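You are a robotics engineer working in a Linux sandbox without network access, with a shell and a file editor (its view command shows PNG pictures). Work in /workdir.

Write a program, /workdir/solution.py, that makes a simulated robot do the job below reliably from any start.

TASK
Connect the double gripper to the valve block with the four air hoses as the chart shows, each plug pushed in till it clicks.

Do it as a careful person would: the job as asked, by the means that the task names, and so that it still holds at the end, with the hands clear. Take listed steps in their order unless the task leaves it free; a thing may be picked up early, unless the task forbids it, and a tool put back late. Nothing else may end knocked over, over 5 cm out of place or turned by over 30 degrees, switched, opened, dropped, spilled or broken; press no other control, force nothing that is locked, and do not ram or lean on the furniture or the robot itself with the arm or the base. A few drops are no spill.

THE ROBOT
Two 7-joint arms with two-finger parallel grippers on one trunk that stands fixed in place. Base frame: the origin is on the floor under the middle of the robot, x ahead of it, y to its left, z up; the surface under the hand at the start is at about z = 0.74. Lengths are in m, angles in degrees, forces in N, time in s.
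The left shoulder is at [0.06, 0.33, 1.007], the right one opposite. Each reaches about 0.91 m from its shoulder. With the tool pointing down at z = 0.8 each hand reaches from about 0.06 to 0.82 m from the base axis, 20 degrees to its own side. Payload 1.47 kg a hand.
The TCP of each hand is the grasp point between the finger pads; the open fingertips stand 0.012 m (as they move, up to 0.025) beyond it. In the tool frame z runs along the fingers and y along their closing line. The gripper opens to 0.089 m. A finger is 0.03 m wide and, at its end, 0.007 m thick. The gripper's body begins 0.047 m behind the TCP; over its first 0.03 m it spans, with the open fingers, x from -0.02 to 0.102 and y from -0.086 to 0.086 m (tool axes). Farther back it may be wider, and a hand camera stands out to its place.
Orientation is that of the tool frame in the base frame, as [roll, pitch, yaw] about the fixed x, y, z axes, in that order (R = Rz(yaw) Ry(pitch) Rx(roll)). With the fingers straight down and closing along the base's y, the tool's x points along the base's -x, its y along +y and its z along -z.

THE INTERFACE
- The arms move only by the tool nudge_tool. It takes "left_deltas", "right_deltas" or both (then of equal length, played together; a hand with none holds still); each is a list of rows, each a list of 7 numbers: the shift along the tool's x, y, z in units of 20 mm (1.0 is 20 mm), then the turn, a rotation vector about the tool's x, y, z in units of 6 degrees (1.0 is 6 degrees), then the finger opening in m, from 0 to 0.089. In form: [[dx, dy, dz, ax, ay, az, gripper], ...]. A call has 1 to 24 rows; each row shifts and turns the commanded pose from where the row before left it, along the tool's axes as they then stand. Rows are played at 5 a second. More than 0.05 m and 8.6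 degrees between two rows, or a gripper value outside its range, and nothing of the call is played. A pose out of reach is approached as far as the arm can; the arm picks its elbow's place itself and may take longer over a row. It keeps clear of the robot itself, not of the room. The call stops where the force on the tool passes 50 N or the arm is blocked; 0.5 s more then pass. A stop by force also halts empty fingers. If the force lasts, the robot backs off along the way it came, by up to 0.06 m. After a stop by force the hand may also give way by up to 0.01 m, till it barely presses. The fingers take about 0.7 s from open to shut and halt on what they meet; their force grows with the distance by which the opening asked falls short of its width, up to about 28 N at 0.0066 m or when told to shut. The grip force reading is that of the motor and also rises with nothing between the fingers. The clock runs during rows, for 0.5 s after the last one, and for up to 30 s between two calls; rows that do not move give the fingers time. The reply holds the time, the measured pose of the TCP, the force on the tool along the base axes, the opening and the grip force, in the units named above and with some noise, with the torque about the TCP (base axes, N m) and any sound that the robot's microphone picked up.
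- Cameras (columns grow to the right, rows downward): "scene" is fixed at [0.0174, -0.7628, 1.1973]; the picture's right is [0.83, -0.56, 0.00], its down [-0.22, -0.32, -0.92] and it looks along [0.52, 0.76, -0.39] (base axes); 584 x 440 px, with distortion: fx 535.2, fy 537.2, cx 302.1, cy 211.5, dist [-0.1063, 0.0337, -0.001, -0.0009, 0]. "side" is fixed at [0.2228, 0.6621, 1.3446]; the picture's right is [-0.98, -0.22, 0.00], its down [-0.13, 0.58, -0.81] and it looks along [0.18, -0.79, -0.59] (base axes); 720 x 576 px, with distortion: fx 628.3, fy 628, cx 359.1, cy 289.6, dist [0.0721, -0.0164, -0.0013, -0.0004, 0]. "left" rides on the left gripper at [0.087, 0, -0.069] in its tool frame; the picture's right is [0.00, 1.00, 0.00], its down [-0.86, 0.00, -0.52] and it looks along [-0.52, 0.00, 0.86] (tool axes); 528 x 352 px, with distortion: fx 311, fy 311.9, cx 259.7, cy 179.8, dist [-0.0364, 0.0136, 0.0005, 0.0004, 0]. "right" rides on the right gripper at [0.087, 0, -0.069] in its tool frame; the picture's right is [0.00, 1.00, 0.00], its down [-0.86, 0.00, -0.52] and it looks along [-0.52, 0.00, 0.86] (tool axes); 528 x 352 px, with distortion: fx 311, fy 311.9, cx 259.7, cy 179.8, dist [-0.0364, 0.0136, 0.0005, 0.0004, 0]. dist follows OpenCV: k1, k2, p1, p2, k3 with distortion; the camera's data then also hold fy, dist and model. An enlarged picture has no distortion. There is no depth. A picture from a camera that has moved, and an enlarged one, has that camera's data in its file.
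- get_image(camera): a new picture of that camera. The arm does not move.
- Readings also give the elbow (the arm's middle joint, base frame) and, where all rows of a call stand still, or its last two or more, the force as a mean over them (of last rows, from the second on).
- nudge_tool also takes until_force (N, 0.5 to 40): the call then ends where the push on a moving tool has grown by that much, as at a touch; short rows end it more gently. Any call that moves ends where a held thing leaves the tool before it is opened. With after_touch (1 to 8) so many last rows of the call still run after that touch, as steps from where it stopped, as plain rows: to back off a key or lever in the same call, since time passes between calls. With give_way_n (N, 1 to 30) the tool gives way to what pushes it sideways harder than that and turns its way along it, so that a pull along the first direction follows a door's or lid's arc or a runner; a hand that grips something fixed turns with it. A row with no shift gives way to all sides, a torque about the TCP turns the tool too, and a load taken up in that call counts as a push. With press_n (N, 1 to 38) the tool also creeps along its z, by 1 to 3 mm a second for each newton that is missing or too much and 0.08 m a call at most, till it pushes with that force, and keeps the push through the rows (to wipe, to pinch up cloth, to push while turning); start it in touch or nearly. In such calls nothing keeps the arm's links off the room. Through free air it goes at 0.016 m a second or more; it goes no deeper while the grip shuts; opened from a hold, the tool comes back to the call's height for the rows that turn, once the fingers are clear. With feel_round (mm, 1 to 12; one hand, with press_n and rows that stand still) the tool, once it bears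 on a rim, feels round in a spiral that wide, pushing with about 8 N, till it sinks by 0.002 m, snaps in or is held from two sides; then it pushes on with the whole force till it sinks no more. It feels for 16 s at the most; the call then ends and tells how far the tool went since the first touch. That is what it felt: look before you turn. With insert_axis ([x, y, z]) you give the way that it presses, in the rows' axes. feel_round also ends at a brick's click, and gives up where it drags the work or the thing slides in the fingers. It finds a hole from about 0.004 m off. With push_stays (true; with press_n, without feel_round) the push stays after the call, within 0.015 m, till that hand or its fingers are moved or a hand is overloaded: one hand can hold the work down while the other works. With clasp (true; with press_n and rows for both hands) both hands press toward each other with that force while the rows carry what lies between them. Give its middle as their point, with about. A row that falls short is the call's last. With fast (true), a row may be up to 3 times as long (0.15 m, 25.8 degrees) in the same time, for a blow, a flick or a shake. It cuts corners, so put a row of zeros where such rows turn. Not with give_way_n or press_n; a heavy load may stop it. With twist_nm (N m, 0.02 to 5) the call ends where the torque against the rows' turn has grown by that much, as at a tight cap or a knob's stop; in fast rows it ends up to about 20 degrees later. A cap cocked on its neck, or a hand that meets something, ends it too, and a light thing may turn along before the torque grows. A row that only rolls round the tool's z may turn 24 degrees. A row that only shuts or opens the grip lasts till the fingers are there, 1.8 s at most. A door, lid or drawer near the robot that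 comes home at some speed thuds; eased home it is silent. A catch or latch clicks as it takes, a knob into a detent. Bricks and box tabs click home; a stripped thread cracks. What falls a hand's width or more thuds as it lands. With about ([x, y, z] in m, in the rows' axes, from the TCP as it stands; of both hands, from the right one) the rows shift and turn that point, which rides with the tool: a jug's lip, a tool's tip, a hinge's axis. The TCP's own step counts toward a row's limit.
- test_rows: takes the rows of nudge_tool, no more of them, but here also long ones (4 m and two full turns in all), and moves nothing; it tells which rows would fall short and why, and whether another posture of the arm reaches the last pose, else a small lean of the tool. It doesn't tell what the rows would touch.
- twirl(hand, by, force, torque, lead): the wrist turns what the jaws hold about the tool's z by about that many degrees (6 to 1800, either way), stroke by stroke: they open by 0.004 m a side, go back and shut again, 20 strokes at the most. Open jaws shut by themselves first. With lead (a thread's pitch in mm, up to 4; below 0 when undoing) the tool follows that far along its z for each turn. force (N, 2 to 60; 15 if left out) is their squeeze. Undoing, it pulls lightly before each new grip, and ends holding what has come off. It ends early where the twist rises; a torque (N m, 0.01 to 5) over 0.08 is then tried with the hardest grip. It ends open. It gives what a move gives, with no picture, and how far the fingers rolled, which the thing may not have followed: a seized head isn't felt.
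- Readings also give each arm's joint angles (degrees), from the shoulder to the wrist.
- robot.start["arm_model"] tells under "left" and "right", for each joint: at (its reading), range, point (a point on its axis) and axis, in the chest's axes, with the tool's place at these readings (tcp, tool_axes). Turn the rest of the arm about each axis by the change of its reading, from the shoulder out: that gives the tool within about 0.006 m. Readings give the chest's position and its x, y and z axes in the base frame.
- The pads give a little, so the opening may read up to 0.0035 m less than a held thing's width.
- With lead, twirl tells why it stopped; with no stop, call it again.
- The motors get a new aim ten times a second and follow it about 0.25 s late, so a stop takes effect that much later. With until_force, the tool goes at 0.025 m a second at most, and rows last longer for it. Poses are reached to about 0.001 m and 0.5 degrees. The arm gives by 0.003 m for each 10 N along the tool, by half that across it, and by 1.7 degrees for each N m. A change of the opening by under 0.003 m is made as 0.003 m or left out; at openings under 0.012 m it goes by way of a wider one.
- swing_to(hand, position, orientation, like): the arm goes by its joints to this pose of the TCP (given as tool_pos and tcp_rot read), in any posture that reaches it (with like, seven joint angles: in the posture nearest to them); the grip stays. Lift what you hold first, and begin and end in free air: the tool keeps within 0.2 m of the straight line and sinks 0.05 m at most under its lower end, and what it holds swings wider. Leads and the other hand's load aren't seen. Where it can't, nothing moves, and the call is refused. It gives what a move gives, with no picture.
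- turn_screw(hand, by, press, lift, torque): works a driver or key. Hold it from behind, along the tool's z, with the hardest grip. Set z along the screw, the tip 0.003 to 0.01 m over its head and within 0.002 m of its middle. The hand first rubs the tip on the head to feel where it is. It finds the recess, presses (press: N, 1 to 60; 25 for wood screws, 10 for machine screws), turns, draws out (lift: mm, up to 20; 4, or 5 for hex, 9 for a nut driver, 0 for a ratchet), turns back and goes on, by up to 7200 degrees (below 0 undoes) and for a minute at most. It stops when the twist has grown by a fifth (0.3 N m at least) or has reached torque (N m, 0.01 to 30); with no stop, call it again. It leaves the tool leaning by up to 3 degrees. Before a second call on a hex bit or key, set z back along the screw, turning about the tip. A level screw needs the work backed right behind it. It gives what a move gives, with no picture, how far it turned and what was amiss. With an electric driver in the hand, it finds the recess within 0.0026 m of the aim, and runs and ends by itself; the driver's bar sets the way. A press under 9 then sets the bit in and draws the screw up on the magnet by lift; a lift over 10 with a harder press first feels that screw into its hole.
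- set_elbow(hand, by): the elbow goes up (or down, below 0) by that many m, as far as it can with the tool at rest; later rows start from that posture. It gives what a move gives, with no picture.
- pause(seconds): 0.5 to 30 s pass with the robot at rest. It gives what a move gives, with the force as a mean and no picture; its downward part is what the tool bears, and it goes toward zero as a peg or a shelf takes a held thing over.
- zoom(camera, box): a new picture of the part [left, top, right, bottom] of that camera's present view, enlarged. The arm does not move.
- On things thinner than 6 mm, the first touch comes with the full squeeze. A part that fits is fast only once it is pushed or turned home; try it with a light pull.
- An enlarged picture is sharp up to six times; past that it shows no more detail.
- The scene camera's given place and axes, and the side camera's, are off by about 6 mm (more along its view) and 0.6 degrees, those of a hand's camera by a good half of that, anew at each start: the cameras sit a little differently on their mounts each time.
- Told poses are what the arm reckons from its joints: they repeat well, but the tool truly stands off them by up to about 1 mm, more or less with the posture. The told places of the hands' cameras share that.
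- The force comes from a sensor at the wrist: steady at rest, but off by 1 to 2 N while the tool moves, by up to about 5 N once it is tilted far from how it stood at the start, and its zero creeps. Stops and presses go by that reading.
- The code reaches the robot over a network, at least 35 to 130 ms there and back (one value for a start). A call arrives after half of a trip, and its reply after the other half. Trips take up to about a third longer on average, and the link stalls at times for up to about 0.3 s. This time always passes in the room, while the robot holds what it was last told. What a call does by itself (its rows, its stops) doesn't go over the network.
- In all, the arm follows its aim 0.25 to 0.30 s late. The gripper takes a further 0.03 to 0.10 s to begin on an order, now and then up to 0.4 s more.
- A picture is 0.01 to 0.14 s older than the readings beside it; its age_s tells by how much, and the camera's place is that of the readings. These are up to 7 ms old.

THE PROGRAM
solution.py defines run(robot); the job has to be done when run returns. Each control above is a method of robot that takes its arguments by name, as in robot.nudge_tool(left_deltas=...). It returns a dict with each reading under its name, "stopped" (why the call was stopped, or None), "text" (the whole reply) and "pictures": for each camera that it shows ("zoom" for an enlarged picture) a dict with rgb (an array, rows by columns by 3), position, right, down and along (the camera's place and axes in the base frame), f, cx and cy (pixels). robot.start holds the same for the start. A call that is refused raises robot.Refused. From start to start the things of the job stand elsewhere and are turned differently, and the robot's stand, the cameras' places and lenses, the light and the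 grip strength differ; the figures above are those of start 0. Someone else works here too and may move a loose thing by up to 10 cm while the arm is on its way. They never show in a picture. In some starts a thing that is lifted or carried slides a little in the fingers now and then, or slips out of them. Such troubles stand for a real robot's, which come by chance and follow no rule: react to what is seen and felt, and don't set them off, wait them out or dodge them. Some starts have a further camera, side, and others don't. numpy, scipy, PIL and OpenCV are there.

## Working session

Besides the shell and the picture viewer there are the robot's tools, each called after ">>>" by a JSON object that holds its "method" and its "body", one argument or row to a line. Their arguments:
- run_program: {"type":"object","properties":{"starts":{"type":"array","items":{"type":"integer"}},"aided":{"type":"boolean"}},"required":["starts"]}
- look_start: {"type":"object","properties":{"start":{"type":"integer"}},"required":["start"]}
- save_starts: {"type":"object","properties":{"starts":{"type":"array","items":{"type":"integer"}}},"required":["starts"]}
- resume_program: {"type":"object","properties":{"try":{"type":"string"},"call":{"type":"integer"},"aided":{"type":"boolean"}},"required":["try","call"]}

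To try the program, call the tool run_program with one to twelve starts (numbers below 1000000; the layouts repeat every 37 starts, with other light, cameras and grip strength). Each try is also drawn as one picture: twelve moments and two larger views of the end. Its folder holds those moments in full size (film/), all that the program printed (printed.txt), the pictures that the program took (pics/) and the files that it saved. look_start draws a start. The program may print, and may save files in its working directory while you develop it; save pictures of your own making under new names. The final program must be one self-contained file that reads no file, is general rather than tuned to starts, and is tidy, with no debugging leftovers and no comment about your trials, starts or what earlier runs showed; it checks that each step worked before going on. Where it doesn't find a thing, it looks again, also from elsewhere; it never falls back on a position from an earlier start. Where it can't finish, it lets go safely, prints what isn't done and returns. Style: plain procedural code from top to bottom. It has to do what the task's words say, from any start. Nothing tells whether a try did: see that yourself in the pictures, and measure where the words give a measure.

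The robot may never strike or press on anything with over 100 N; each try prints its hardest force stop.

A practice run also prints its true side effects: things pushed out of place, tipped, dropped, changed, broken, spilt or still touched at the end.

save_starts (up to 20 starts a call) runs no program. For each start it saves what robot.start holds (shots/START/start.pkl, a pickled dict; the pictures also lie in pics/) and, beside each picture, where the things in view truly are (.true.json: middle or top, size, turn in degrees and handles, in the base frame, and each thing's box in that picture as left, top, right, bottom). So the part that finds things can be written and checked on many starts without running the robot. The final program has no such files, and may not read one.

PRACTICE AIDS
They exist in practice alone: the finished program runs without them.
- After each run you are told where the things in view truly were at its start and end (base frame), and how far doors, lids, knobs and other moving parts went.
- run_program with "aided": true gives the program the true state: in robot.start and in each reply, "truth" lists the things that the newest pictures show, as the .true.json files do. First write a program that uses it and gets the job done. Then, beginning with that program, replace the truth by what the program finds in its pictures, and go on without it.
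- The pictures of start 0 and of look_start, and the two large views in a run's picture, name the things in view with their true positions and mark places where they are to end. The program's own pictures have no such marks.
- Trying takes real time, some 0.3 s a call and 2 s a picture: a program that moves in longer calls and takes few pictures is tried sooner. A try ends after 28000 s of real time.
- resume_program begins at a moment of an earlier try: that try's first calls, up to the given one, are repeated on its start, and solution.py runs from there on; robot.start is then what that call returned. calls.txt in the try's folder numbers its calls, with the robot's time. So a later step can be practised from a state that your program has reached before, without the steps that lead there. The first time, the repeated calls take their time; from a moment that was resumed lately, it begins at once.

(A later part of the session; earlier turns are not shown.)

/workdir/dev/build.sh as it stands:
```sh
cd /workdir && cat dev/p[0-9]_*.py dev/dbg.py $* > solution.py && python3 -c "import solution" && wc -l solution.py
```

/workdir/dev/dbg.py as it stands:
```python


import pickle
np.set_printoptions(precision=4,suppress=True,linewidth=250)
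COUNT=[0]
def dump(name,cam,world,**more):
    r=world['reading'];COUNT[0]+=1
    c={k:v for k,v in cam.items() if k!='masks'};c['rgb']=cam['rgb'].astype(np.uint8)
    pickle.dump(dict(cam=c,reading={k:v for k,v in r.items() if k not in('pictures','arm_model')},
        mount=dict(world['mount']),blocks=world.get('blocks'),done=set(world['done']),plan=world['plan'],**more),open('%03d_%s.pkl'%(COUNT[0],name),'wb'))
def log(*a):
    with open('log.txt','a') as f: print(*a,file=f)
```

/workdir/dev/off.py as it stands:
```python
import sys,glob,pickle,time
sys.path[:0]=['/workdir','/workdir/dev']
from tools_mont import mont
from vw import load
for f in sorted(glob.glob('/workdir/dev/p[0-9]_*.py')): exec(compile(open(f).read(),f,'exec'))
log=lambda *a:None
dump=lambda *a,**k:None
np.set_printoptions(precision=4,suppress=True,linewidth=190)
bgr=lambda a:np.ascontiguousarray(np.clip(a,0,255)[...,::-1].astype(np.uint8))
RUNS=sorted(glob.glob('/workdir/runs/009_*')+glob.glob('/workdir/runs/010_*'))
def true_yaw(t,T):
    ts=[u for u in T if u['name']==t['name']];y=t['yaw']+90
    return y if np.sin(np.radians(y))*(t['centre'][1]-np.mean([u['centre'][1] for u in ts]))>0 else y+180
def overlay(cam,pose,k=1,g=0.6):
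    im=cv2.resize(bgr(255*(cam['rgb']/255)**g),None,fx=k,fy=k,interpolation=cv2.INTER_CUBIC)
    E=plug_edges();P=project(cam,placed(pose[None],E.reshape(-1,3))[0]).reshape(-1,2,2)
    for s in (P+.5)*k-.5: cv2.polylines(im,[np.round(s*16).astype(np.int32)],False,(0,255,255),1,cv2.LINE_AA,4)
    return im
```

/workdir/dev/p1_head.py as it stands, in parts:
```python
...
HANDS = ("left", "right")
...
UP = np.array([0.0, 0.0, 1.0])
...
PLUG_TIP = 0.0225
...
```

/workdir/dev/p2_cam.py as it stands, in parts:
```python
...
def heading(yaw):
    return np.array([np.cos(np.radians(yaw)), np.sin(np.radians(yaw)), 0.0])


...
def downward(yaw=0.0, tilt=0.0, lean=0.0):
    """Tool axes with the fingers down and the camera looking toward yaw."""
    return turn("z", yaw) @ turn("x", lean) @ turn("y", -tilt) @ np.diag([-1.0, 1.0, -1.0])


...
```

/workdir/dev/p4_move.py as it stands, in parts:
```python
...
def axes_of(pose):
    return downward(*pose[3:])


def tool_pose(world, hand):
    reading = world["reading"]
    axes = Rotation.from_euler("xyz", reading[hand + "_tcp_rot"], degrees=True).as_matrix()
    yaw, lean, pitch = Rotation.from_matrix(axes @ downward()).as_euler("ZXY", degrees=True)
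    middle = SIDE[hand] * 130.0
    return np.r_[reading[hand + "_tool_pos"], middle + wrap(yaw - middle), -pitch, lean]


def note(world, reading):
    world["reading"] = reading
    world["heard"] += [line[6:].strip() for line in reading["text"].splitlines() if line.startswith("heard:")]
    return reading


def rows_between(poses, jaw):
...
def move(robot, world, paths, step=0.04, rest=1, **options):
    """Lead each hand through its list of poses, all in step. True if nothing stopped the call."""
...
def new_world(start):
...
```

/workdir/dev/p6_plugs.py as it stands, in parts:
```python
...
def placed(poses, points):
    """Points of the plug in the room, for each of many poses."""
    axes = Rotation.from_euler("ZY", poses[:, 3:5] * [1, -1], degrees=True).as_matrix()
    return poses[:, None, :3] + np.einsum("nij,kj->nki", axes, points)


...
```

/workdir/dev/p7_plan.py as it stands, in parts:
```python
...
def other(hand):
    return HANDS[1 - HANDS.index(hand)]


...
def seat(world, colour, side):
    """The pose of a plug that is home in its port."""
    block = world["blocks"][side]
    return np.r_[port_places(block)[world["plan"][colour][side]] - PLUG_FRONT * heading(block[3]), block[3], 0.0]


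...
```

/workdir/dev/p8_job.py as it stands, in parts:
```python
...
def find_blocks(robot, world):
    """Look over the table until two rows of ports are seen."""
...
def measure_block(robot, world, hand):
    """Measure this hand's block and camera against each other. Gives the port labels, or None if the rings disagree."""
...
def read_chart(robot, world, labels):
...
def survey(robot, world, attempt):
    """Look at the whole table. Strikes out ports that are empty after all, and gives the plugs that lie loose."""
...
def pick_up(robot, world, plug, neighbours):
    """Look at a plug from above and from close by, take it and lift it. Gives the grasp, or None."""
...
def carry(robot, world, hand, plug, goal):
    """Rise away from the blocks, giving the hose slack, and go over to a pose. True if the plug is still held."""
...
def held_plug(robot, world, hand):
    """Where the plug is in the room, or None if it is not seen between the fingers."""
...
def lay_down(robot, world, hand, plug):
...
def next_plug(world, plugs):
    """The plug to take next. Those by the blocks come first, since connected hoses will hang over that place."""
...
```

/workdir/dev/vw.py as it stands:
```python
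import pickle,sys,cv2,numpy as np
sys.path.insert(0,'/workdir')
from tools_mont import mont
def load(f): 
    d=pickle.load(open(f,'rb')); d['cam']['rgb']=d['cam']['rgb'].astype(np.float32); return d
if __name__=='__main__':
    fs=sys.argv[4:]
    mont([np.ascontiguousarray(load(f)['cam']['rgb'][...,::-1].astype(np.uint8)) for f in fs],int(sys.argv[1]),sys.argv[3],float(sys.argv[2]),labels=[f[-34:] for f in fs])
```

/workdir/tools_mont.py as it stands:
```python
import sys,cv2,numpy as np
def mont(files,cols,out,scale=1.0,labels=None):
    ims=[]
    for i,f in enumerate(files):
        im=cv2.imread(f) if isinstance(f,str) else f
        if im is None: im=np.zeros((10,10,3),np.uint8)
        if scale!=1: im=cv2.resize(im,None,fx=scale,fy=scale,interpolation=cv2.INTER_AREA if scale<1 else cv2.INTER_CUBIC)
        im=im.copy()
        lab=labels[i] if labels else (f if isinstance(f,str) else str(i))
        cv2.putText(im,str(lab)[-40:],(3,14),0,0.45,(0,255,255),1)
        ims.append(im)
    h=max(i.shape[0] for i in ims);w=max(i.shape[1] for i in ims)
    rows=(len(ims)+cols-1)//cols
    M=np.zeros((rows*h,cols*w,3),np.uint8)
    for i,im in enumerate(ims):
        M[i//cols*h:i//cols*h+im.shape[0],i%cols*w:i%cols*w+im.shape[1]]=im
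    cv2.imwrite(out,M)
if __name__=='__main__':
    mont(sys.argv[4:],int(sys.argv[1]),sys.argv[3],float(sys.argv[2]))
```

```bash
cd /workdir; grep -v '^plugs' runs/011_start0/log.txt | sed 's/np.float64//g' | cut -c1-230 | head -42; echo; grep -E '^(pushed|seat|==|lay|held)' runs/011_start11/log.txt | cut -c1-230
```

```text
block left [0.539  0.06   0.7852 0.0785] [  0.7631  -0.7025  13.6981 -10.7105  -6.4696  -3.2229] 14 4
block right [ 0.5405 -0.1597  0.7846  0.0131] [-1.3259 -1.3155  1.6684  7.3575 -0.52   -0.2928] 15 4
== take 39.1 blue left False
hover 1 [ 0.3976  0.1359  0.7476 91.7701  0.    ] 0.53 {'hand': 'left', 'behind': 0.011, 'tilt': 0, 'lean': 0, 'jaw': 0.026, 'floor': 0.002, 'cost': (0.0)}
near [ 0.3981  0.1359  0.7482 91.4001 -0.4549] 0.53
down [-0.0003 -0.0012  0.0004 -0.0968 -0.5    -0.1   ] [-0.1, 0.2, 0.0] None
grip 0.0152 27.7
carry True None 0.0152 [0.1, 0.1, -0.4]
held [ 1.6997 -0.6215 -0.5364  0.2406  4.0087] 0.66
gap 0.0013729381146276587 [-0.0351 -0.0005  0.0185] -4.008744060613846
lined [-16.8944  -0.0202  -0.3005   0.2215   0.3087   0.    ]
pushed [ 3.8056 -0.5202  0.2995  0.0049 -6.3935  1.1803] ['snap'] [-1.1, -0.2, 0.7] ['the left tool went since the first touch: [0.0127, -0.0002, 0.0008]'] stopped in row 8 (left hand): it sank and bears again, or is held from two
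== take 74.8 black right False
hover 1 [  0.3695  -0.2445   0.7476 -89.2245   0.    ] 0.61 {'hand': 'right', 'behind': 0.011, 'tilt': 0, 'lean': 0, 'jaw': 0.026, 'floor': 0.002, 'cost': (0.0)}
near [  0.3694  -0.2455   0.7457 -89.5396   0.9867] 0.69
down [ 0.0002  0.0003 -0.0002  0.1463 -0.1     0.4   ] [0.0, -0.1, 0.3] None
grip 0.0152 28.1
carry True None 0.0152 [-0.1, -0.1, -0.1]
held [ 3.9532  0.9381 -2.293  -0.165   2.0325] 0.65
gap 0.005557615133766153 [-0.0374  0.0009  0.021 ] 0.0
lined [-17.5011   0.3079   0.0424   0.0869  -0.2      0.    ]
pushed [ 3.3989  0.7079 -0.7576 -0.1733 -3.8002 -0.5987] ['snap'] [-0.7, 0.3, -1.0] ['the right tool went since the first touch: [0.0109, 0.0002, 0.0003]'] stopped in row 8 (right hand): it sank and bears again, or is held from tw
== take 110.7 green left False
hover 1 [ 0.499   0.1986  0.7476 91.0078  0.    ] 0.48 {'hand': 'left', 'behind': 0.011, 'tilt': 0, 'lean': 0, 'jaw': 0.026, 'floor': 0.002, 'cost': (0.0006798610556870699)}
near [ 0.4993  0.2001  0.7471 91.5938  1.1619] 0.52
down [ 0.0002 -0.0004  0.0003 -0.0632  0.     -0.1   ] [0.1, 0.1, 0.1] None
grip 0.0152 28.0
carry True None 0.0152 [-0.2, 0.3, -0.1]
held [ 1.4749 -0.5862  0.2366  0.522   3.0914] 0.65
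gap 0.0015068304745415595 [-0.0349 -0.0004  0.018 ] -3.091412948802026
lined [-17.1519   0.3153   0.5786   0.2215  -0.3086   0.    ]
pushed [-1.3519 -0.3847  0.2786  0.0494 -3.809   0.5957] [] [-1.4, -0.5, -0.9] ['the left tool went since the first touch: [0.0068, 0.0, 0.0009]'] stopped in row 8 (left hand): it sank and bears again, or is held from two sides; t
held [ 1.803  -0.6896  0.1598  0.1649  3.8729] 0.65
gap 0.0008178931705279113 [-0.0353 -0.0006  0.0178] -3.8728973455188798
lined [-16.803   -0.1318  -0.2795   0.0022   0.1728   0.2994]
pushed [-0.503  -0.4318  0.3205 -0.1078 -5.428   0.7895] [] [-1.5, -0.1, 0.1] ['the left tool went since the first touch: [0.0074, -0.0001, 0.0012]'] stopped in row 8 (left hand): it sank and bears again, or is held from two sides
held [ 1.3124 -0.7575  0.6874 -0.0268  4.368 ] 0.64
gap -0.00026656062629451527 [-0.0347 -0.0008  0.0171] -4.36803364636852
lined [-16.8268  -0.0632  -0.1019   0.1379  -0.332   -0.1993]
pushed [ 2.3732 -0.3632 -0.3019  0.0672 -3.4322  0.3963] ['snap'] [-1.7, -0.1, -0.5] ['the left tool went since the first touch: [0.0105, -0.0001, 0.0002]'] stopped in row 8 (left hand): it sank and bears again, or is held from tw
== take 167.7 green right False
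hover 1 [  0.485   -0.2761   0.7476 -98.6644   0.    ] 0.61 {'hand': 'right', 'behind': 0.011, 'tilt': 0, 'lean': 8, 'jaw': 0.021, 'floor': 0.0005, 'cost': (0.7444444298744202)}

== take 40.8 green right False
held [ 0.9915 -0.3117 -3.0889  0.1672  1.1603] 0.58
pushed [ 4.5602  0.6844 -0.2383 -0.2652 -6.2005 -0.6959] ['snap'] [-3.0, -0.2, 1.0] ['the right tool went since the first touch: [0.0127, 0.0005, 0.0007]'] stopped in row 8 (right hand): it sank and bears again, or is held from tw
== take 74.2 red right False
held [ 3.271  -0.3955 -1.4682  0.4607  1.3325] 0.59
pushed [ 4.1377  0.6029 -0.0662 -0.3938 -4.5002 -0.5982] ['snap'] [-4.5, -1.4, 1.7] ['the right tool went since the first touch: [0.011, 0.0002, 0.0007]'] stopped in row 8 (right hand): it sank and bears again, or is held from two
== take 109.2 green left False
held [ 2.1978  0.7988 -2.541   0.1801  2.4096] 0.58
pushed [ 5.3433 -0.4584 -1.0406  0.187  -6.5043  2.0865] ['snap'] [-10.3, 5.8, 3.6] ['the left tool went since the first touch: [0.013, -0.0007, 0.0002]'] stopped in row 8 (left hand): it sank and bears again, or is held from two 
== take 142.0 black left False
held [ 1.0686  0.6645 -1.3172  0.2863  1.4935] 0.71
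pushed [ 2.4093 -0.2457 -0.2681  0.2746 -3.2004  0.8986] ['snap'] [-4.6, 1.7, -0.4] ['the left tool went since the first touch: [0.0108, -0.0003, 0.0012]'] stopped in row 8 (left hand): it sank and bears again, or is held from two
== take 175.2 blue left False
held [ 1.2726  0.6871 -0.4113  0.6156  1.6863] 0.68
pushed [ 3.1748  0.2071 -0.5901  0.3369 -4.2009  1.1968] ['snap'] [-0.9, 0.3, -0.8] ['the left tool went since the first touch: [0.0116, -0.0003, 0.0006]'] stopped in row 8 (left hand): it sank and bears again, or is held from two
== take 207.8 blue right False
held [ 0.5037 -0.0324  0.3352  0.1219 11.965 ] 0.72
lay [   0.5336   -0.2789    0.767  -108.0199    0.        0.    ]
== take 243.7 blue right False
held [ 1.435  -0.0989 -0.8572 -0.251  -1.9968] 0.65
pushed [-2.3374  0.2311  0.5449 -0.5618 -6.      0.1989] [] [-2.2, 0.5, 0.5] ['the right tool went since the first touch: [0.0061, 0.0, 0.001]'] stopped in row 8 (right hand): it sank and bears again, or is held from two sides; th
held [0.5703 0.0449 0.0407 0.216  0.6637] 0.7
pushed [ 2.0156  0.6574  0.3994 -0.0215 -3.7001 -0.2994] ['snap'] [-1.9, 0.2, 0.3] ['the right tool went since the first touch: [0.011, 0.0001, 0.0008]'] stopped in row 8 (right hand): it sank and bears again, or is held from two 
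== take 290.2 black right False
held [ 2.461  -0.43   -1.14    0.2127  1.3104] 0.67
pushed [ 3.3671  0.0732 -0.332  -0.3781 -4.5004 -0.7975] ['snap'] [-1.8, 0.4, 0.1] ['the right tool went since the first touch: [0.0111, 0.0, 0.0004]'] stopped in row 8 (right hand): it sank and bears again, or is held from two si
seat green left 0.0
== take 322.4 red left False
== take 329.6 red left False
held [-0.2643  0.6375 -0.0394  0.1278  1.1295] 0.7
pushed [ 2.2222 -0.332  -0.0356  0.3052 -4.9015  1.3949] ['snap'] [-1.8, 0.7, -0.6] ['the left tool went since the first touch: [0.0112, -0.0003, 0.0006]'] stopped in row 8 (left hand): it sank and bears again, or is held from two
seat red right 0.0
seat red right 0.0
```

View /workdir/runs/011_start11/film.png

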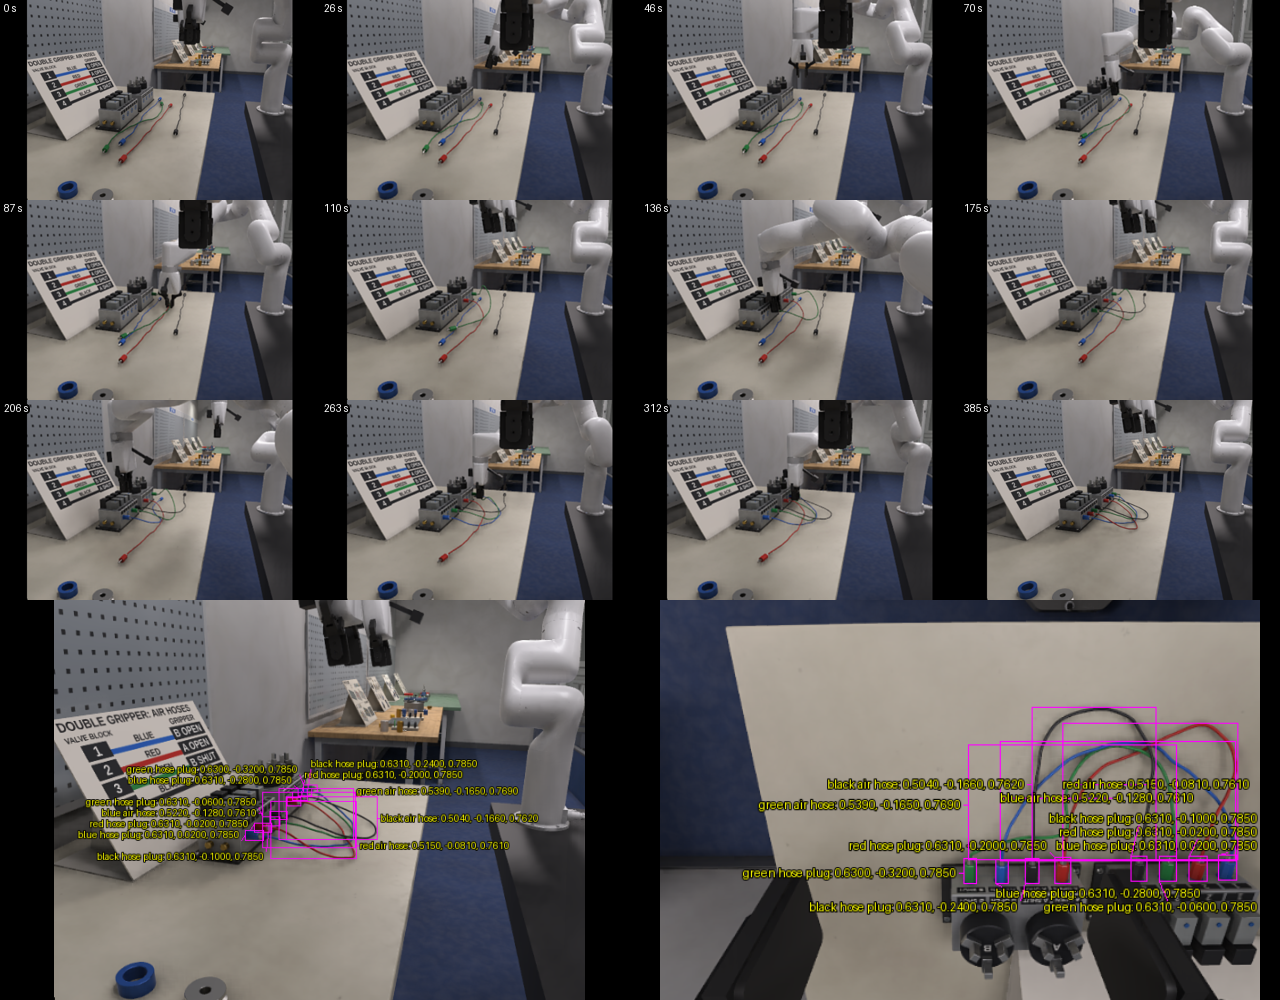

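```bash
cd /workdir && grep -n -A14 'seat green left' runs/011_start11/log.txt | sed 's/np.float64//g' | cut -c1-260; grep -A3 'take 207' runs/011_start11/log.txt | cut -c1-260; grep -h 'pushed' runs/011_start0/log.txt | cut -c1-170; grep -h 'pushed' runs/011_start0/log.txt | head -3 | tail -1 | cut -c170-; tail -45 runs/011_start11/calls.txt | head -12 | cut -c1-200; ls runs/011_start11/*over* | tail -24 | head -6
```

```text
95:seat green left 0.0
96-plugs [('red', 'l', 90, 375, 78, 0.1)]
97-== take 322.4 red left False
98-hover not reached [ 0.546   0.2064  0.91   78.4287  0.      0.    ] [ 0.4267  0.1593  1.0777  7.1767 -6.7     0.1986] None
99-plugs [('red', 'l', 90, 376, 78, 0.0)]
100-== take 329.6 red left False
101-hover 1 [ 0.549   0.2259  0.7476 78.0119  0.    ] 0.52 {'hand': 'left', 'behind': 0.011, 'tilt': 0, 'lean': 0, 'jaw': 0.026, 'floor': 0.002, 'cost': (0.0)}
102-near [ 0.5491  0.2252  0.7485 78.4783  0.4594] 0.58
103-down [-0.0002  0.0002  0.0001  0.2961  0.3    -0.    ] [-0.1, 0.4, 0.0] None
104-grip 0.0152 27.9
105-carry True None 0.0152 [0.0, 0.2, -0.1]
106-held [-0.2643  0.6375 -0.0394  0.1278  1.1295] 0.7
107-gap 0.004732210095966248 [-0.0332  0.0007  0.0191] 0.0
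108-lined [-17.0778  -0.632    0.3644  -0.1755  -0.2      0.1   ]
109-pushed [ 2.2222 -0.332  -0.0356  0.3052 -4.9015  1.3949] ['snap'] [-1.8, 0.7, -0.6] ['the left tool went since the first touch: [0.0112, -0.0003, 0.0006]'] stopped in row 8 (left hand): it sank and bears again, or is held from two sides; the commanded pose
== take 207.8 blue right False
hover 1 [  0.6017  -0.365    0.7476 -97.3148   0.    ] 0.62 {'hand': 'right', 'behind': 0.011, 'tilt': -12, 'lean': 0, 'jaw': 0.026, 'floor': 0.0005, 'cost': np.float64(1.1666666269302368)}
near [  0.6018  -0.3648   0.7485 -97.1511   0.7427] 0.63
down [ 0.      0.0008  0.     -0.3109  0.1999  0.1958] [-0.1, 0.0, 0.0] None
pushed [ 3.8056 -0.5202  0.2995  0.0049 -6.3935  1.1803] ['snap'] [-1.1, -0.2, 0.7] ['the left tool went since the first touch: [0.0127, -0.0002, 0.0008]'] stopped in row
pushed [ 3.3989  0.7079 -0.7576 -0.1733 -3.8002 -0.5987] ['snap'] [-0.7, 0.3, -1.0] ['the right tool went since the first touch: [0.0109, 0.0002, 0.0003]'] stopped in row
pushed [-1.3519 -0.3847  0.2786  0.0494 -3.809   0.5957] [] [-1.4, -0.5, -0.9] ['the left tool went since the first touch: [0.0068, 0.0, 0.0009]'] stopped in row 8 (left 
pushed [-0.503  -0.4318  0.3205 -0.1078 -5.428   0.7895] [] [-1.5, -0.1, 0.1] ['the left tool went since the first touch: [0.0074, -0.0001, 0.0012]'] stopped in row 8 (le
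pushed [ 2.3732 -0.3632 -0.3019  0.0672 -3.4322  0.3963] ['snap'] [-1.7, -0.1, -0.5] ['the left tool went since the first touch: [0.0105, -0.0001, 0.0002]'] stopped in ro
pushed [ 2.1774 -0.0504  0.2998  0.2386 -3.7004 -0.7983] ['snap'] [-2.3, -0.5, 1.3] ['the right tool went since the first touch: [0.0114, 0.0002, 0.0008]'] stopped in row
pushed [ 2.1909  0.4188  0.3958  0.1943 -4.2    -0.0997] ['snap'] [-2.0, 0.3, 0.9] ['the right tool went since the first touch: [0.011, -0.0003, 0.0005]'] stopped in row 
pushed [ 2.267   0.6075  0.1767  0.0619 -4.3007 -0.9972] ['snap'] [-1.3, -0.7, 1.1] ['the right tool went since the first touch: [0.0111, 0.0, 0.0005]'] stopped in row 8 
pushed [-1.7715 -0.369  -0.1034  0.2626 -2.6325  1.5921] [] [-1.8, 0.8, 0.6] ['the left tool went since the first touch: [0.0058, -0.0007, 0.0009]'] stopped in row 8 (lef
pushed [ 3.1129 -0.312   0.0433  0.2238 -3.5014  1.597 ] ['snap'] [-1.4, 0.6, -0.1] ['the left tool went since the first touch: [0.0113, -0.0003, 0.0011]'] stopped in row
pushed [ 3.5716  0.0037 -0.0313 -0.0573 -5.6252  0.9839] ['snap'] [-1.6, 0.1, 0.6] ['the left tool went since the first touch: [0.012, -0.0001, 0.0005]'] stopped in row 8
 hand): it sank and bears again, or is held from two sides; the commanded pose is now the measured one
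191 329.6 s get_image
192 330.1 s get_image
193 334.4 s nudge_tool
194 334.5 s zoom
195 336.8 s nudge_tool
196 336.9 s zoom
197 338.4 s nudge_tool
198 340.3 s nudge_tool
199 341.7 s nudge_tool
200 343.1 s nudge_tool
201 346.5 s nudge_tool
202 348.3 s nudge_tool
runs/011_start11/039_hover.pkl
runs/011_start11/042_over_left.pkl
runs/011_start11/043_over_right.pkl
runs/011_start11/044_over_left.pkl
runs/011_start11/045_over_right.pkl
runs/011_start11/046_hover.pkl
```

```bash
cd /workdir && sed -n 178,190p runs/011_start11/calls.txt | cut -c1-200; python3 - <<'EOF'
exec(open('/workdir/dev/off.py').read())
for f in sorted(glob.glob('runs/011_start11/*over_left.pkl'))+sorted(glob.glob('runs/011_start11/*held.pkl')):
    d=load(f);r=d['reading'];w={'reading':r}
    print(f[-17:],r['time'],tool_pose(w,'left').round(2),np.round(r['left_joint angles']).astype(int),np.round(r['right_joint angles']).astype(int),r['left_elbow'],(r['stopped'] or '')[:60])
print(load('runs/011_start11/042_over_left.pkl')['reading']['text'][:700])
EOF
```

```text
178 309.4 s nudge_tool
179 309.5 s zoom
180 311.6 s nudge_tool
181 313.1 s nudge_tool
182 317.2 s nudge_tool
183 318.6 s nudge_tool
184 320.2 s nudge_tool
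185 322.4 s nudge_tool
186 322.5 s get_image
187 322.9 s get_image
188 324.9 s nudge_tool
189 326.6 s swing_to
190 329.6 s nudge_tool
001_over_left.pkl 40.8 [  0.45   0.04   1.1    0.17 -10.1   -0.39] [-110  -13  138   82   14   98 -152] [ -84   44  116  100  -34  108 -146] [0.1288, 0.2469, 1.284] 
006_over_left.pkl 74.2 [ 0.45  0.04  1.1  -0.18 -9.9  -0.1 ] [-109  -12  136   82   13   98 -152] [ -90   36  115  100  -28  104 -153] [0.127, 0.2471, 1.285] 
011_over_left.pkl 109.2 [ 0.45  0.04  1.1   0.1  -9.8   0.  ] [-107  -13  134   82   14   98 -152] [ -94   33  116  101  -25  103 -156] [0.1261, 0.244, 1.284] 
016_over_left.pkl 142.0 [  0.45   0.04   1.1    0.3  -10.     0.  ] [-114  -12  143   82   12   98 -151] [ -93   33  115  101  -25  103 -156] [0.131, 0.2511, 1.2848] 
021_over_left.pkl 175.2 [  0.45   0.04   1.1   -0.16 -10.1   -0.2 ] [-114  -12  142   82   12   98 -152] [ -93   33  115  101  -26  103 -155] [0.131, 0.2509, 1.2851] 
026_over_left.pkl 207.8 [ 0.45  0.04  1.1   0.18 -9.8   0.1 ] [-119  -11  148   82   11   97 -150] [ -93   32  115  101  -25  103 -156] [0.1329, 0.256, 1.2859] 
031_over_left.pkl 243.7 [ 0.45  0.04  1.1  -0.3  -9.8  -0.  ] [-108  -13  135   82   13   97 -152] [  46  -11  -42  102   -6   96 -175] [0.1261, 0.2459, 1.2851] 
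037_over_left.pkl 290.2 [ 0.45  0.04  1.1  -0.07 -9.9  -0.2 ] [-109  -12  136   82   14   98 -152] [-105   22  118  102  -17   98 -164] [0.1271, 0.2471, 1.285] 
042_over_left.pkl 322.4 [ 0.41  0.15  1.09  0.16 -7.    0.3 ] [-105   15  137  106   -7   91 -146] [-169   -2  173  104    0   83 -176] [0.0849, 0.3771, 1.3002] 
044_over_left.pkl 329.6 [  0.45   0.04   1.1   -0.15 -10.     0.3 ] [ -95  -18  117   82   20   99 -157] [-137   11  141  102   -6   96 -175] [0.1161, 0.2219, 1.2792] 
049_over_left.pkl 361.5 [  0.45   0.04   1.1    0.18 -10.1    0.1 ] [-106  -14  132   81   15   98 -153] [-100   26  116  102  -20  100 -161] [0.1259, 0.241, 1.283] 
051_over_left.pkl 364.8 [ 0.52  0.15  1.1  -0.07 -5.2  -0.3 ] [-116  -12  129   84   11   93 -166] [ -83   34   96   87  -33  101 -170] [0.137, 0.2641, 1.287] 
053_over_left.pkl 367.2 [ 0.37  0.12  1.1  -0.03 -9.5   0.2 ] [-104   17  142  108   -4   94 -140] [-113   47  130  112  -31  110 -159] [0.08, 0.3829, 1.299] 
055_over_left.pkl 370.0 [ 0.39 -0.02  1.1   0.12  4.8   0.2 ] [ -98    2  147   98   -5   81 -130] [-110   45  142  123  -29   91 -141] [0.0931, 0.3011, 1.3012] 
057_over_left.pkl 373.1 [ 0.45  0.04  1.1  -0.13 -9.8  -0.39] [-109  -12  137   82   13   97 -152] [ -97   28  115  101  -22  101 -160] [0.1271, 0.248, 1.285] 
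059_over_left.pkl 376.4 [ 0.52  0.15  1.1  -0.1  -5.2   0.  ] [-117  -12  130   84   10   93 -166] [ -83   36   97   87  -34  102 -168] [0.1378, 0.2639, 1.2871] 
061_over_left.pkl 378.8 [  0.37   0.12   1.1    0.07 -10.     0.2 ] [-106   16  144  107   -3   94 -140] [-114   46  130  112  -31  109 -159] [0.0791, 0.3782, 1.3] 
063_over_left.pkl 381.4 [ 0.39 -0.02  1.1   0.01  4.9   0.1 ] [-104    2  152   98   -5   81 -130] [-111   45  143  123  -28   91 -142] [0.0919, 0.3009, 1.302] 
065_over_left.pkl 384.5 [ 0.45  0.04  1.1  -0.07 -9.9  -0.2 ] [-114  -12  142   82   12   97 -151] [ -98   27  116  101  -21  100 -160] [0.1301, 0.252, 1.2861] 
rt11/005_held.pkl 60.2 [ 0.33  0.42  1.08 -0.1   0.1   0.2 ] [-130   57  142  128  -32  101 -159] [ -59   52   70  111  -57   62 -143] [-0.06, 0.523, 1.1998] 
rt11/010_held.pkl 94.5 [ 0.33  0.42  1.08  0.2  -0.2   0.3 ] [-129   58  142  128  -32  102 -158] [ -40   47   64  108  -51   59 -134] [-0.056, 0.527, 1.1968] 
rt11/015_held.pkl 127.9 [ 0.58 -0.06  0.81  0.2   0.1   0.2 ] [-121  -51  146   76   29   62 -158] [-122   63  140  128  -36  105 -153] [0.2159, 0.125, 1.1561] 
rt11/020_held.pkl 161.9 [ 0.58 -0.1   0.81  0.3  -0.   -0.1 ] [-126  -55  156   66   22   64 -151] [-122   63  140  128  -36  105 -153] [0.235, 0.1281, 1.138] 
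rt11/025_held.pkl 194.8 [0.58 0.02 0.81 0.2  0.1  0.  ] [-130  -40  156   92   19   53 -161] [-122   63  140  128  -36  105 -154] [0.221, 0.172, 1.2019] 
rt11/030_held.pkl 227.9 [ 0.33  0.42  1.08 -0.2  -0.2  -0.1 ] [-131   57  142  128  -31  100 -160] [ -50   45   64  112  -49   56 -143] [-0.06, 0.519, 1.2028] 
rt11/035_held.pkl 263.4 [ 0.33  0.42  1.08  0.4  -0.2   0.  ] [-130   58  142  128  -32  101 -159] [   8   23   -2  115    1   41 -176] [-0.0589, 0.5241, 1.1991] 
rt11/036_held.pkl 276.2 [ 0.33  0.42  1.08  0.4  -0.2   0.1 ] [-130   58  142  128  -32  101 -159] [   6   24   -1  115    1   42 -175] [-0.0589, 0.5241, 1.1991] 
rt11/041_held.pkl 309.4 [ 0.33  0.42  1.08  0.3  -0.2   0.2 ] [-128   58  142  128  -33  102 -158] [-160  -25  169  114    7   42 -176] [-0.055, 0.528, 1.197] 
rt11/048_held.pkl 348.3 [ 0.58 -0.02  0.81  0.1   0.3   0.2 ] [-118  -48  141   84   32   59 -164] [-129   58  142  129  -32  101 -159] [0.205, 0.1291, 1.1721] 
time: 322.4
left_tool_pos: [0.414, 0.154, 1.0944]
left_tcp_rot: [179.7, -7.0, -179.8]
left_wrist_force: [-0.2, 0.1, 0.0]
left_ft_torque: [-0.02, -0.03, 0.01]
left_opening: 0.0888
left_grip_force: 0.0
left_joint angles: [-104.8, 15.1, 136.8, 106.0, -6.6, 91.2, -146.1]
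left_elbow: [0.0849, 0.3771, 1.3002]
right_tool_pos: [0.5116, -0.3002, 1.0298]
right_tcp_rot: [-179.2, -7.8, 179.2]
right_wrist_force: [-0.1, 0.7, 0.0]
right_ft_torque: [-0.09, -0.03, 0.03]
right_opening: 0.0888
right_grip_force: 0.0
right_joint angles: [-169.4, -1.5, 173.2, 103.5, 0.0, 82.9, -175.5]
right_elbow: [0.1199, -0.3249, 1.298]
right hand out of reach, approached as far as the arm can: row 7 (row 7: joint 3, 7 at its e
```

```bash
cd /workdir && cat dev/kin.py; python3 - <<'EOF'
import pickle,numpy as np
for s in (0,1,2,3,5,11,14):
    d=pickle.load(open(f'/workdir/shots/{s}/start.pkl','rb'))
    if s==0:
        for h in ('left','right'):print(h,[j['range'] for j in d['arm_model'][h]['joints']] if 'joints' in d['arm_model'][h] else d['arm_model'][h])
    print(s,np.round(d['left_joint angles']).astype(int),np.round(d['right_joint angles']).astype(int),d['chest position'])
EOF
```

```text
import numpy as np,pickle
from scipy.spatial.transform import Rotation as Rot
from scipy.optimize import least_squares
st=pickle.load(open('/workdir/shots/0/start.pkl','rb'))
def fk(h,q,pts=False):
    m=st['arm_model'][h];R=np.eye(3);t=np.zeros(3);P=[]
    for a,p,ax,qq in zip(m['at'],m['point'],m['axis'],q):
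        P.append(R@p+t+[0,0,1.007])
        r=Rot.from_rotvec(np.array(ax)/np.linalg.norm(ax)*np.radians(qq-a)).as_matrix()
        t=R@(np.array(p)-r@p)+t;R=R@r
    T=R@m['tcp']+t+[0,0,1.007]
    return (T,R@np.array(m['tool_axes']).T,P) if pts else (T,R@np.array(m['tool_axes']).T)
def down(yaw=0,tilt=0):
    return Rot.from_euler('z',yaw,degrees=True).as_matrix()@Rot.from_euler('y',-tilt,degrees=True).as_matrix()@np.diag([-1.,1,-1])
def ik(h,p,R,q0,j3):
    def f(q):
        T,M=fk(h,q);return np.r_[(T-p)*100,Rot.from_matrix(M.T@R).as_rotvec()*30,(q[2]-j3)*.1]
    r=least_squares(f,q0);return r.x,r.cost
if __name__=='__main__':
  np.set_printoptions(precision=2,suppress=True,linewidth=150)
  for p in ([0.5,-0.22,0.807],[0.62,-0.28,0.807],[0.68,-0.2,0.807]):
    print(p)
    for sg in (1,-1):
      q=np.array([15,20,0,120,0,60,-165.])
      for j3 in range(0,150,20):
        q,c=ik('right',np.array(p),down(0),q,sg*j3);print(q,round(c,3),fk('right',q,True)[2][3])
left {'at': [51.56, -18.49, -13.7, 113.51, -4.32, 84.45, -140.92], 'range': [[-175.0, 175.0], [-116.0, 118.0], [-175.0, 175.0], [-3.0, 181.0], [-175.0, 175.0], [-95.0, 178.0], [-175.0, 175.0]], 'point': [[0.06, 0.33, 0.0], [0.06, 0.33, 0.0], [0.0022, 0.4028, 0.2779], [0.042, 0.3726, 0.294], [0.3166, 0.1582, 0.3382], [0.3166, 0.1582, 0.3382], [0.3757, 0.1103, 0.2413]], 'axis': [[0.0, 0.0, -1.0], [0.7833, 0.6217, 0.0], [0.1972, -0.2484, -0.9484], [0.6214, 0.7799, -0.0751], [-0.774, 0.6259, 0.0957], [0.6288, 0.7776, -0.0001], [-0.0007, 0.0007, 1.0]], 'slides': [False, False, False, False, False, False, False], 'tcp': [0.3758, 0.1102, 0.0915], 'tool_axes': [[-1.0, -0.002, -0.0007], [-0.002, 1.0, -0.0007], [0.0007, -0.0007, -1.0]]}
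right {'at': [81.37, -29.42, -46.11, 114.4, -20.75, 87.06, -139.59], 'range': [[-175.0, 175.0], [-116.0, 118.0], [-175.0, 175.0], [-3.0, 181.0], [-175.0, 175.0], [-95.0, 178.0], [-175.0, 175.0]], 'point': [[0.06, -0.33, 0.0], [0.06, -0.33, 0.0], [0.0384, -0.4723, 0.2552], [0.0806, -0.4466, 0.2731], [0.362, -0.244, 0.3285], [0.362, -0.244, 0.3285], [0.4201, -0.1948, 0.2316]], 'axis': [[0.0, 0.0, 1.0], [-0.9887, 0.1501, 0.0], [-0.0737, -0.4856, 0.8711], [-0.5912, 0.7247, 0.3539], [0.7618, 0.6458, -0.0497], [-0.6466, 0.7628, 0.0001], [0.0012, 0.0011, -1.0]], 'slides': [False, False, False, False, False, False, False], 'tcp': [0.4203, -0.1946, 0.0818], 'tool_axes': [[-1.0, 0.0021, -0.0011], [0.0021, 1.0, 0.0011], [0.0012, 0.0011, -1.0]]}
0 [  52  -18  -14  114   -4   84 -141] [  81  -29  -46  114  -21   87 -140] [-0.0001, 0.0, 1.0068]
1 [  83  -19  -50  116  -15   77 -142] [  80  -32  -45  117  -22   88 -140] [-0.0002, -0.0001, 1.0071]
2 [  63  -27  -25  121  -11   83 -138] [  56  -19  -17  116   -6   83 -140] [0.0, -0.0002, 1.007]
3 [  39  -16   -2  111   -1   85 -143] [  62  -36  -42  126  -24   83 -151] [-0.0, 0.0001, 1.0071]
5 [  39  -17  -14  115   -4   81 -154] [  82  -30  -49  121  -22   80 -138] [0.0, 0.0001, 1.007]
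11 [  40  -13   -1  114    0   79 -141] [-95 -22  70 107  20  82 150] [0.0, -0.0, 1.007]
14 [  46  -12   -7  116   -2   76 -140] [-65 -40  50 127  30  82 153] [0.0001, 0.0, 1.0071]
```

```bash
cd /workdir && python3 - <<'EOF'
exec(open('/workdir/dev/off.py').read())
for R in ('runs/011_start0','runs/011_start11'):
  for h in HANDS:
    for f in sorted(glob.glob(R+'/0*.pkl')):
        if 'over_'+other(h) in f: continue
        d=load(f);r=d['reading'];P=tool_pose({'reading':r},h)
        if abs(P[1])>0.41 and P[2]>1.05 or ('over' in f and 'hover' not in f and h=='left'): continue
        if R.endswith('11') and (h=='left' or r['time']<200 or r['time']>325): continue
        print(h[0],f[-8:-4],int(r['time']),'%.2f %.2f %.2f %4d'%tuple(P[:4]),*np.round(r[h+'_joint angles']).astype(int)[[0,1,2,6]],end=' | ' if 'held' not in f else '\n')
    print()
EOF
```

```text
l over 46 0.40 0.12 0.91   91 -118 11 151 -51 | l near 48 0.40 0.12 0.80   91 -113 -5 145 -61 | l held 61 0.48 0.12 0.80    0 -123 -17 149 -164
l over 116 0.50 0.18 0.91   90 -123 -3 141 -73 | l near 118 0.50 0.19 0.80   91 -128 -17 146 -82 | l held 130 0.48 0.04 0.81    0 -122 -23 155 -156
l held 141 0.48 0.04 0.80    0 -120 -24 153 -157
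l held 155 0.48 0.04 0.80    0 -117 -25 150 -158
l over 276 0.36 0.24 0.91   91 -134 30 152 -58 | l near 278 0.36 0.25 0.80   91 -130 12 143 -63 | l held 291 0.48 0.00 0.80    0 -119 -27 155 -153
l held 302 0.48 0.00 0.80    0 -117 -28 153 -154
l over 321 0.28 0.21 0.91   91 -125 48 155 -42 | l near 324 0.28 0.22 0.80   90 -125 30 145 -43 | l held 336 0.48 0.08 0.80    0 -107 -25 136 -167

r ight 39 0.35 -0.24 1.10    0 -114 34 144 -145 | r ight 74 0.35 -0.24 1.10    0 -113 34 144 -144 | r over 82 0.37 -0.22 0.91  -87 -133 27 153 -63 | r near 84 0.37 -0.23 0.80  -89 -129 10 144 -64 | r held 97 0.48 -0.14 0.80    0 -122 -17 146 -167
r ight 110 0.35 -0.24 1.10    0 -120 31 148 -148 | r ight 167 0.35 -0.24 1.10    0 -115 34 145 -145 | r over 173 0.49 -0.26 0.91 -101 -130 3 140 -66 | r near 176 0.48 -0.26 0.80  -98 -133 -7 143 -74 | r held 188 0.48 -0.22 0.80    0 -135 -12 150 -173
r ight 202 0.35 -0.24 1.10    0 -122 31 149 -149 | r over 207 0.41 -0.28 0.91  -82 -140 22 149 -79 | r near 209 0.41 -0.29 0.80  -82 -137 5 142 -86 | r held 222 0.48 -0.18 0.80    0 -125 -14 145 -170
r ight 235 0.35 -0.24 1.10    0 -121 31 149 -148 | r over 241 0.31 -0.26 0.91  -83 -136 45 153 -62 | r near 244 0.31 -0.27 0.80  -85 -136 26 144 -61 | r held 256 0.48 -0.10 0.80    0 -113 -22 141 -166
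r ight 271 0.35 -0.24 1.10    0 -116 33 145 -145 | r ight 315 0.35 -0.24 1.10    0 -115 33 145 -146 | r ight 350 0.35 -0.24 1.10    0 -115 33 145 -145 | 

r ight 207 0.45 -0.34 1.10    0 -93 32 115 -156 | r over 213 0.60 -0.34 0.91  -90 -51 29 58 -72 | r near 215 0.60 -0.37 0.80  -97 -54 40 51 -74 | r held 227 0.58 -0.28 0.80    0 -50 45 64 -143
r ight 243 0.45 -0.34 1.10    0 46 -11 -42 -175 | r over 249 0.54 -0.29 0.91  -90 42 7 -39 -89 | r near 251 0.54 -0.30 0.80  -93 39 20 -35 -96 | r held 263 0.58 -0.28 0.80    0 8 23 -2 -176
r held 276 0.58 -0.28 0.80    0 6 24 -1 -175
r ight 290 0.45 -0.34 1.10    0 -105 22 118 -164 | r over 295 0.49 -0.46 0.91  -83 -120 -6 102 -119 | r near 297 0.49 -0.47 0.80  -83 -141 -25 122 -138 | r held 309 0.58 -0.24 0.80    0 -160 -25 169 -176
r ight 322 0.51 -0.30 1.03    0 -169 -2 173 -176 | 
```

```bash
cd /workdir && sed -i 's/^HOME_JOINTS = .*/HOME_JOINTS = [-65.0, 55.0, 85.0, 110.0, -55.0, 85.0, -140.0]/' dev/p1_head.py && cat > dev/e8.py <<'EOF'

def run(robot):
    world = new_world(robot.start)
    find_blocks(robot, world)
    labels = {hand: measure_block(robot, world, hand) for hand in HANDS}
    read_chart(robot, world, labels)
    J=lambda h:np.round(world['reading'][h+'_joint angles']).astype(int).tolist()
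    for hand,colour in (('left','red'),('right','black')):
        plugs=survey(robot,world,0);next_plug(world,plugs);log('J over',J('left'),J('right'))
        plug=[p for p in plugs if p['colour']==colour and p['side']==hand][0]
        pick_up(robot,world,plug,plug['neighbours']);log('J pick',J(hand))
        home = seat(world, colour, hand);inward = heading(home[3])
        ready = np.r_[home[:3] - 0.047 * inward + 0.0195 * UP, home[3], 0, 0]
        carry(robot, world, hand, plug, ready);log('J carry',J(hand))
        for rep in range(2):
          for mode,t0,pn in (('feel',0,24),('feel',3,24),('feel',0,34),('two',0,24),('two',0,30),('step',0,0),('step',0,0.4)):
            move(robot, world, {hand: [ready]}, step=0.015, rest=2)
            held, pose = held_plug(robot, world, hand), tool_pose(world, hand)
            tilt = pose[4] - held[4]+1.5+t0
            axes = downward(home[3], tilt)
            tip = (placed(held[None], np.array([[PLUG_TIP, 0, 0]]))[0, 0] - pose[:3]) @ axes_of(pose)
            goal = np.r_[home[:3] + PLUG_TIP * inward - axes @ tip, home[3], tilt, 0]
            for before in (0.022, 0.017):
                move(robot, world, {hand: [np.r_[goal[:3] - before * inward, goal[3:]]]}, step=0.004, rest=2)
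            world["heard"].clear();o=[]
            def rep_():
                r=world['reading'];e=(tool_pose(world,hand)-goal)*[1000,1000,1000,1,1,1]
                o.append('x%.1f z%.1f t%.1f F%s T%.2f %s'%(e[0],e[2],e[4],r[hand+'_wrist_force'],r[hand+'_ft_torque'][1],'S' if world['heard'] else ''))
            ax=[*map(float, inward @ axes)]
            note(world, robot.nudge_tool(**{hand + "_deltas": [[0.0] * 7] * 8}, press_n=pn if mode=='feel' else 12, feel_round=5,insert_axis=ax));rep_()
            if mode=='two':
                try: note(world, robot.nudge_tool(**{hand + "_deltas": [[0.0] * 7] * 8}, press_n=pn, insert_axis=ax));rep_()
                except robot.Refused as e: o.append(str(e)[:100])
            if mode=='step':
                cur=tool_pose(world,hand)
                for k in range(10):
                    nxt=cur+np.r_[0.0025*inward,0,pn*2.5,0]
                    note(world,robot.nudge_tool(**{hand+'_deltas':rows_between([cur,nxt,nxt,nxt],0.0)}));cur=nxt;rep_()
                    if world['heard'] or abs(world['reading'][hand+'_wrist_force'][0])>30: break
            log('##',hand,mode,t0,pn,'tilt %.1f'%tilt,' | '.join(o))
            pose = tool_pose(world, hand)
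            move(robot, world, {hand: [np.r_[pose[:3] - 0.03 * inward, pose[3:]]]}, step=0.004)
        lay_down(robot,world,hand,plug)
EOF
sh dev/build.sh dev/e8.py
```

```text
963 solution.py
```

>>> {"method": "run_program", "body": {
  "starts": [0],
  "aided": true
}}

```text
start 0: the program ran to its end; ended at 553 s after 282 calls; force stops 0; side effects: none; picture: runs/012_start0/film.png
truly, at the start (base frame, m): blue air hose middle [0.406, -0.114, 0.743]; blue hose plug middle [0.399, 0.137, 0.748], turned -178.0 degrees; blue hose plug middle [0.413, -0.365, 0.748], turned -178.0 degrees; red air hose middle [0.294, -0.027, 0.743]; red hose plug middle [0.277, 0.223, 0.748], turned -176.0 degrees; red hose plug middle [0.312, -0.278, 0.748], turned -176.0 degrees; green air hose middle [0.504, -0.051, 0.743]; green hose plug middle [0.5, 0.2, 0.748], turned -179.0 degrees; green hose plug middle [0.509, -0.302, 0.748], turned -179.0 degrees; black air hose middle [0.366, 0.006, 0.743]; black hose plug middle [0.363, 0.257, 0.748], turned -179.0 degrees; black hose plug middle [0.369, -0.245, 0.748], turned -179.0 degrees
truly, at the end (base frame, m): blue air hose middle [0.406, -0.114, 0.743]; blue hose plug middle [0.399, 0.137, 0.748], turned -178.0 degrees; blue hose plug middle [0.413, -0.365, 0.748], turned -178.0 degrees; red air hose middle [0.287, -0.087, 0.744]; red hose plug middle [0.429, 0.061, 0.748], turned 97.0 degrees; red hose plug middle [0.313, -0.312, 0.748], turned -154.0 degrees; green air hose middle [0.504, -0.051, 0.743]; green hose plug middle [0.5, 0.2, 0.748], turned -179.0 degrees; green hose plug middle [0.509, -0.302, 0.748], turned -179.0 degrees; black air hose middle [0.338, 0.056, 0.743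]; black hose plug middle [0.362, 0.278, 0.748], turned -161.0 degrees; black hose plug middle [0.332, -0.149, 0.748], turned -149.0 degrees; steel pulley middle [0.42, 0.485, 0.749], turned -90.0 degrees; blue spacer middle [0.51, 0.485, 0.749], turned -90.0 degrees; brown sample box lid flap middle [0.44, 0.575, 0.741], turned to 0.0 degrees (shut 90.0, open 0.0); brown sample box right lid wing middle [0.344, 0.663, 0.741], turned to 0.0 degrees (shut 90.0, open 0.0)
truly, parts that move: brown sample box lid flap turns from 90 (shut) to 0 (open) degrees: 0 at the start, 0 to 0 on the way, 0 at the end; brown sample box right lid wing turns from 90 (shut) to 0 (open) degrees: 0 at the start, 0 to 0 on the way, 0 at the end
```

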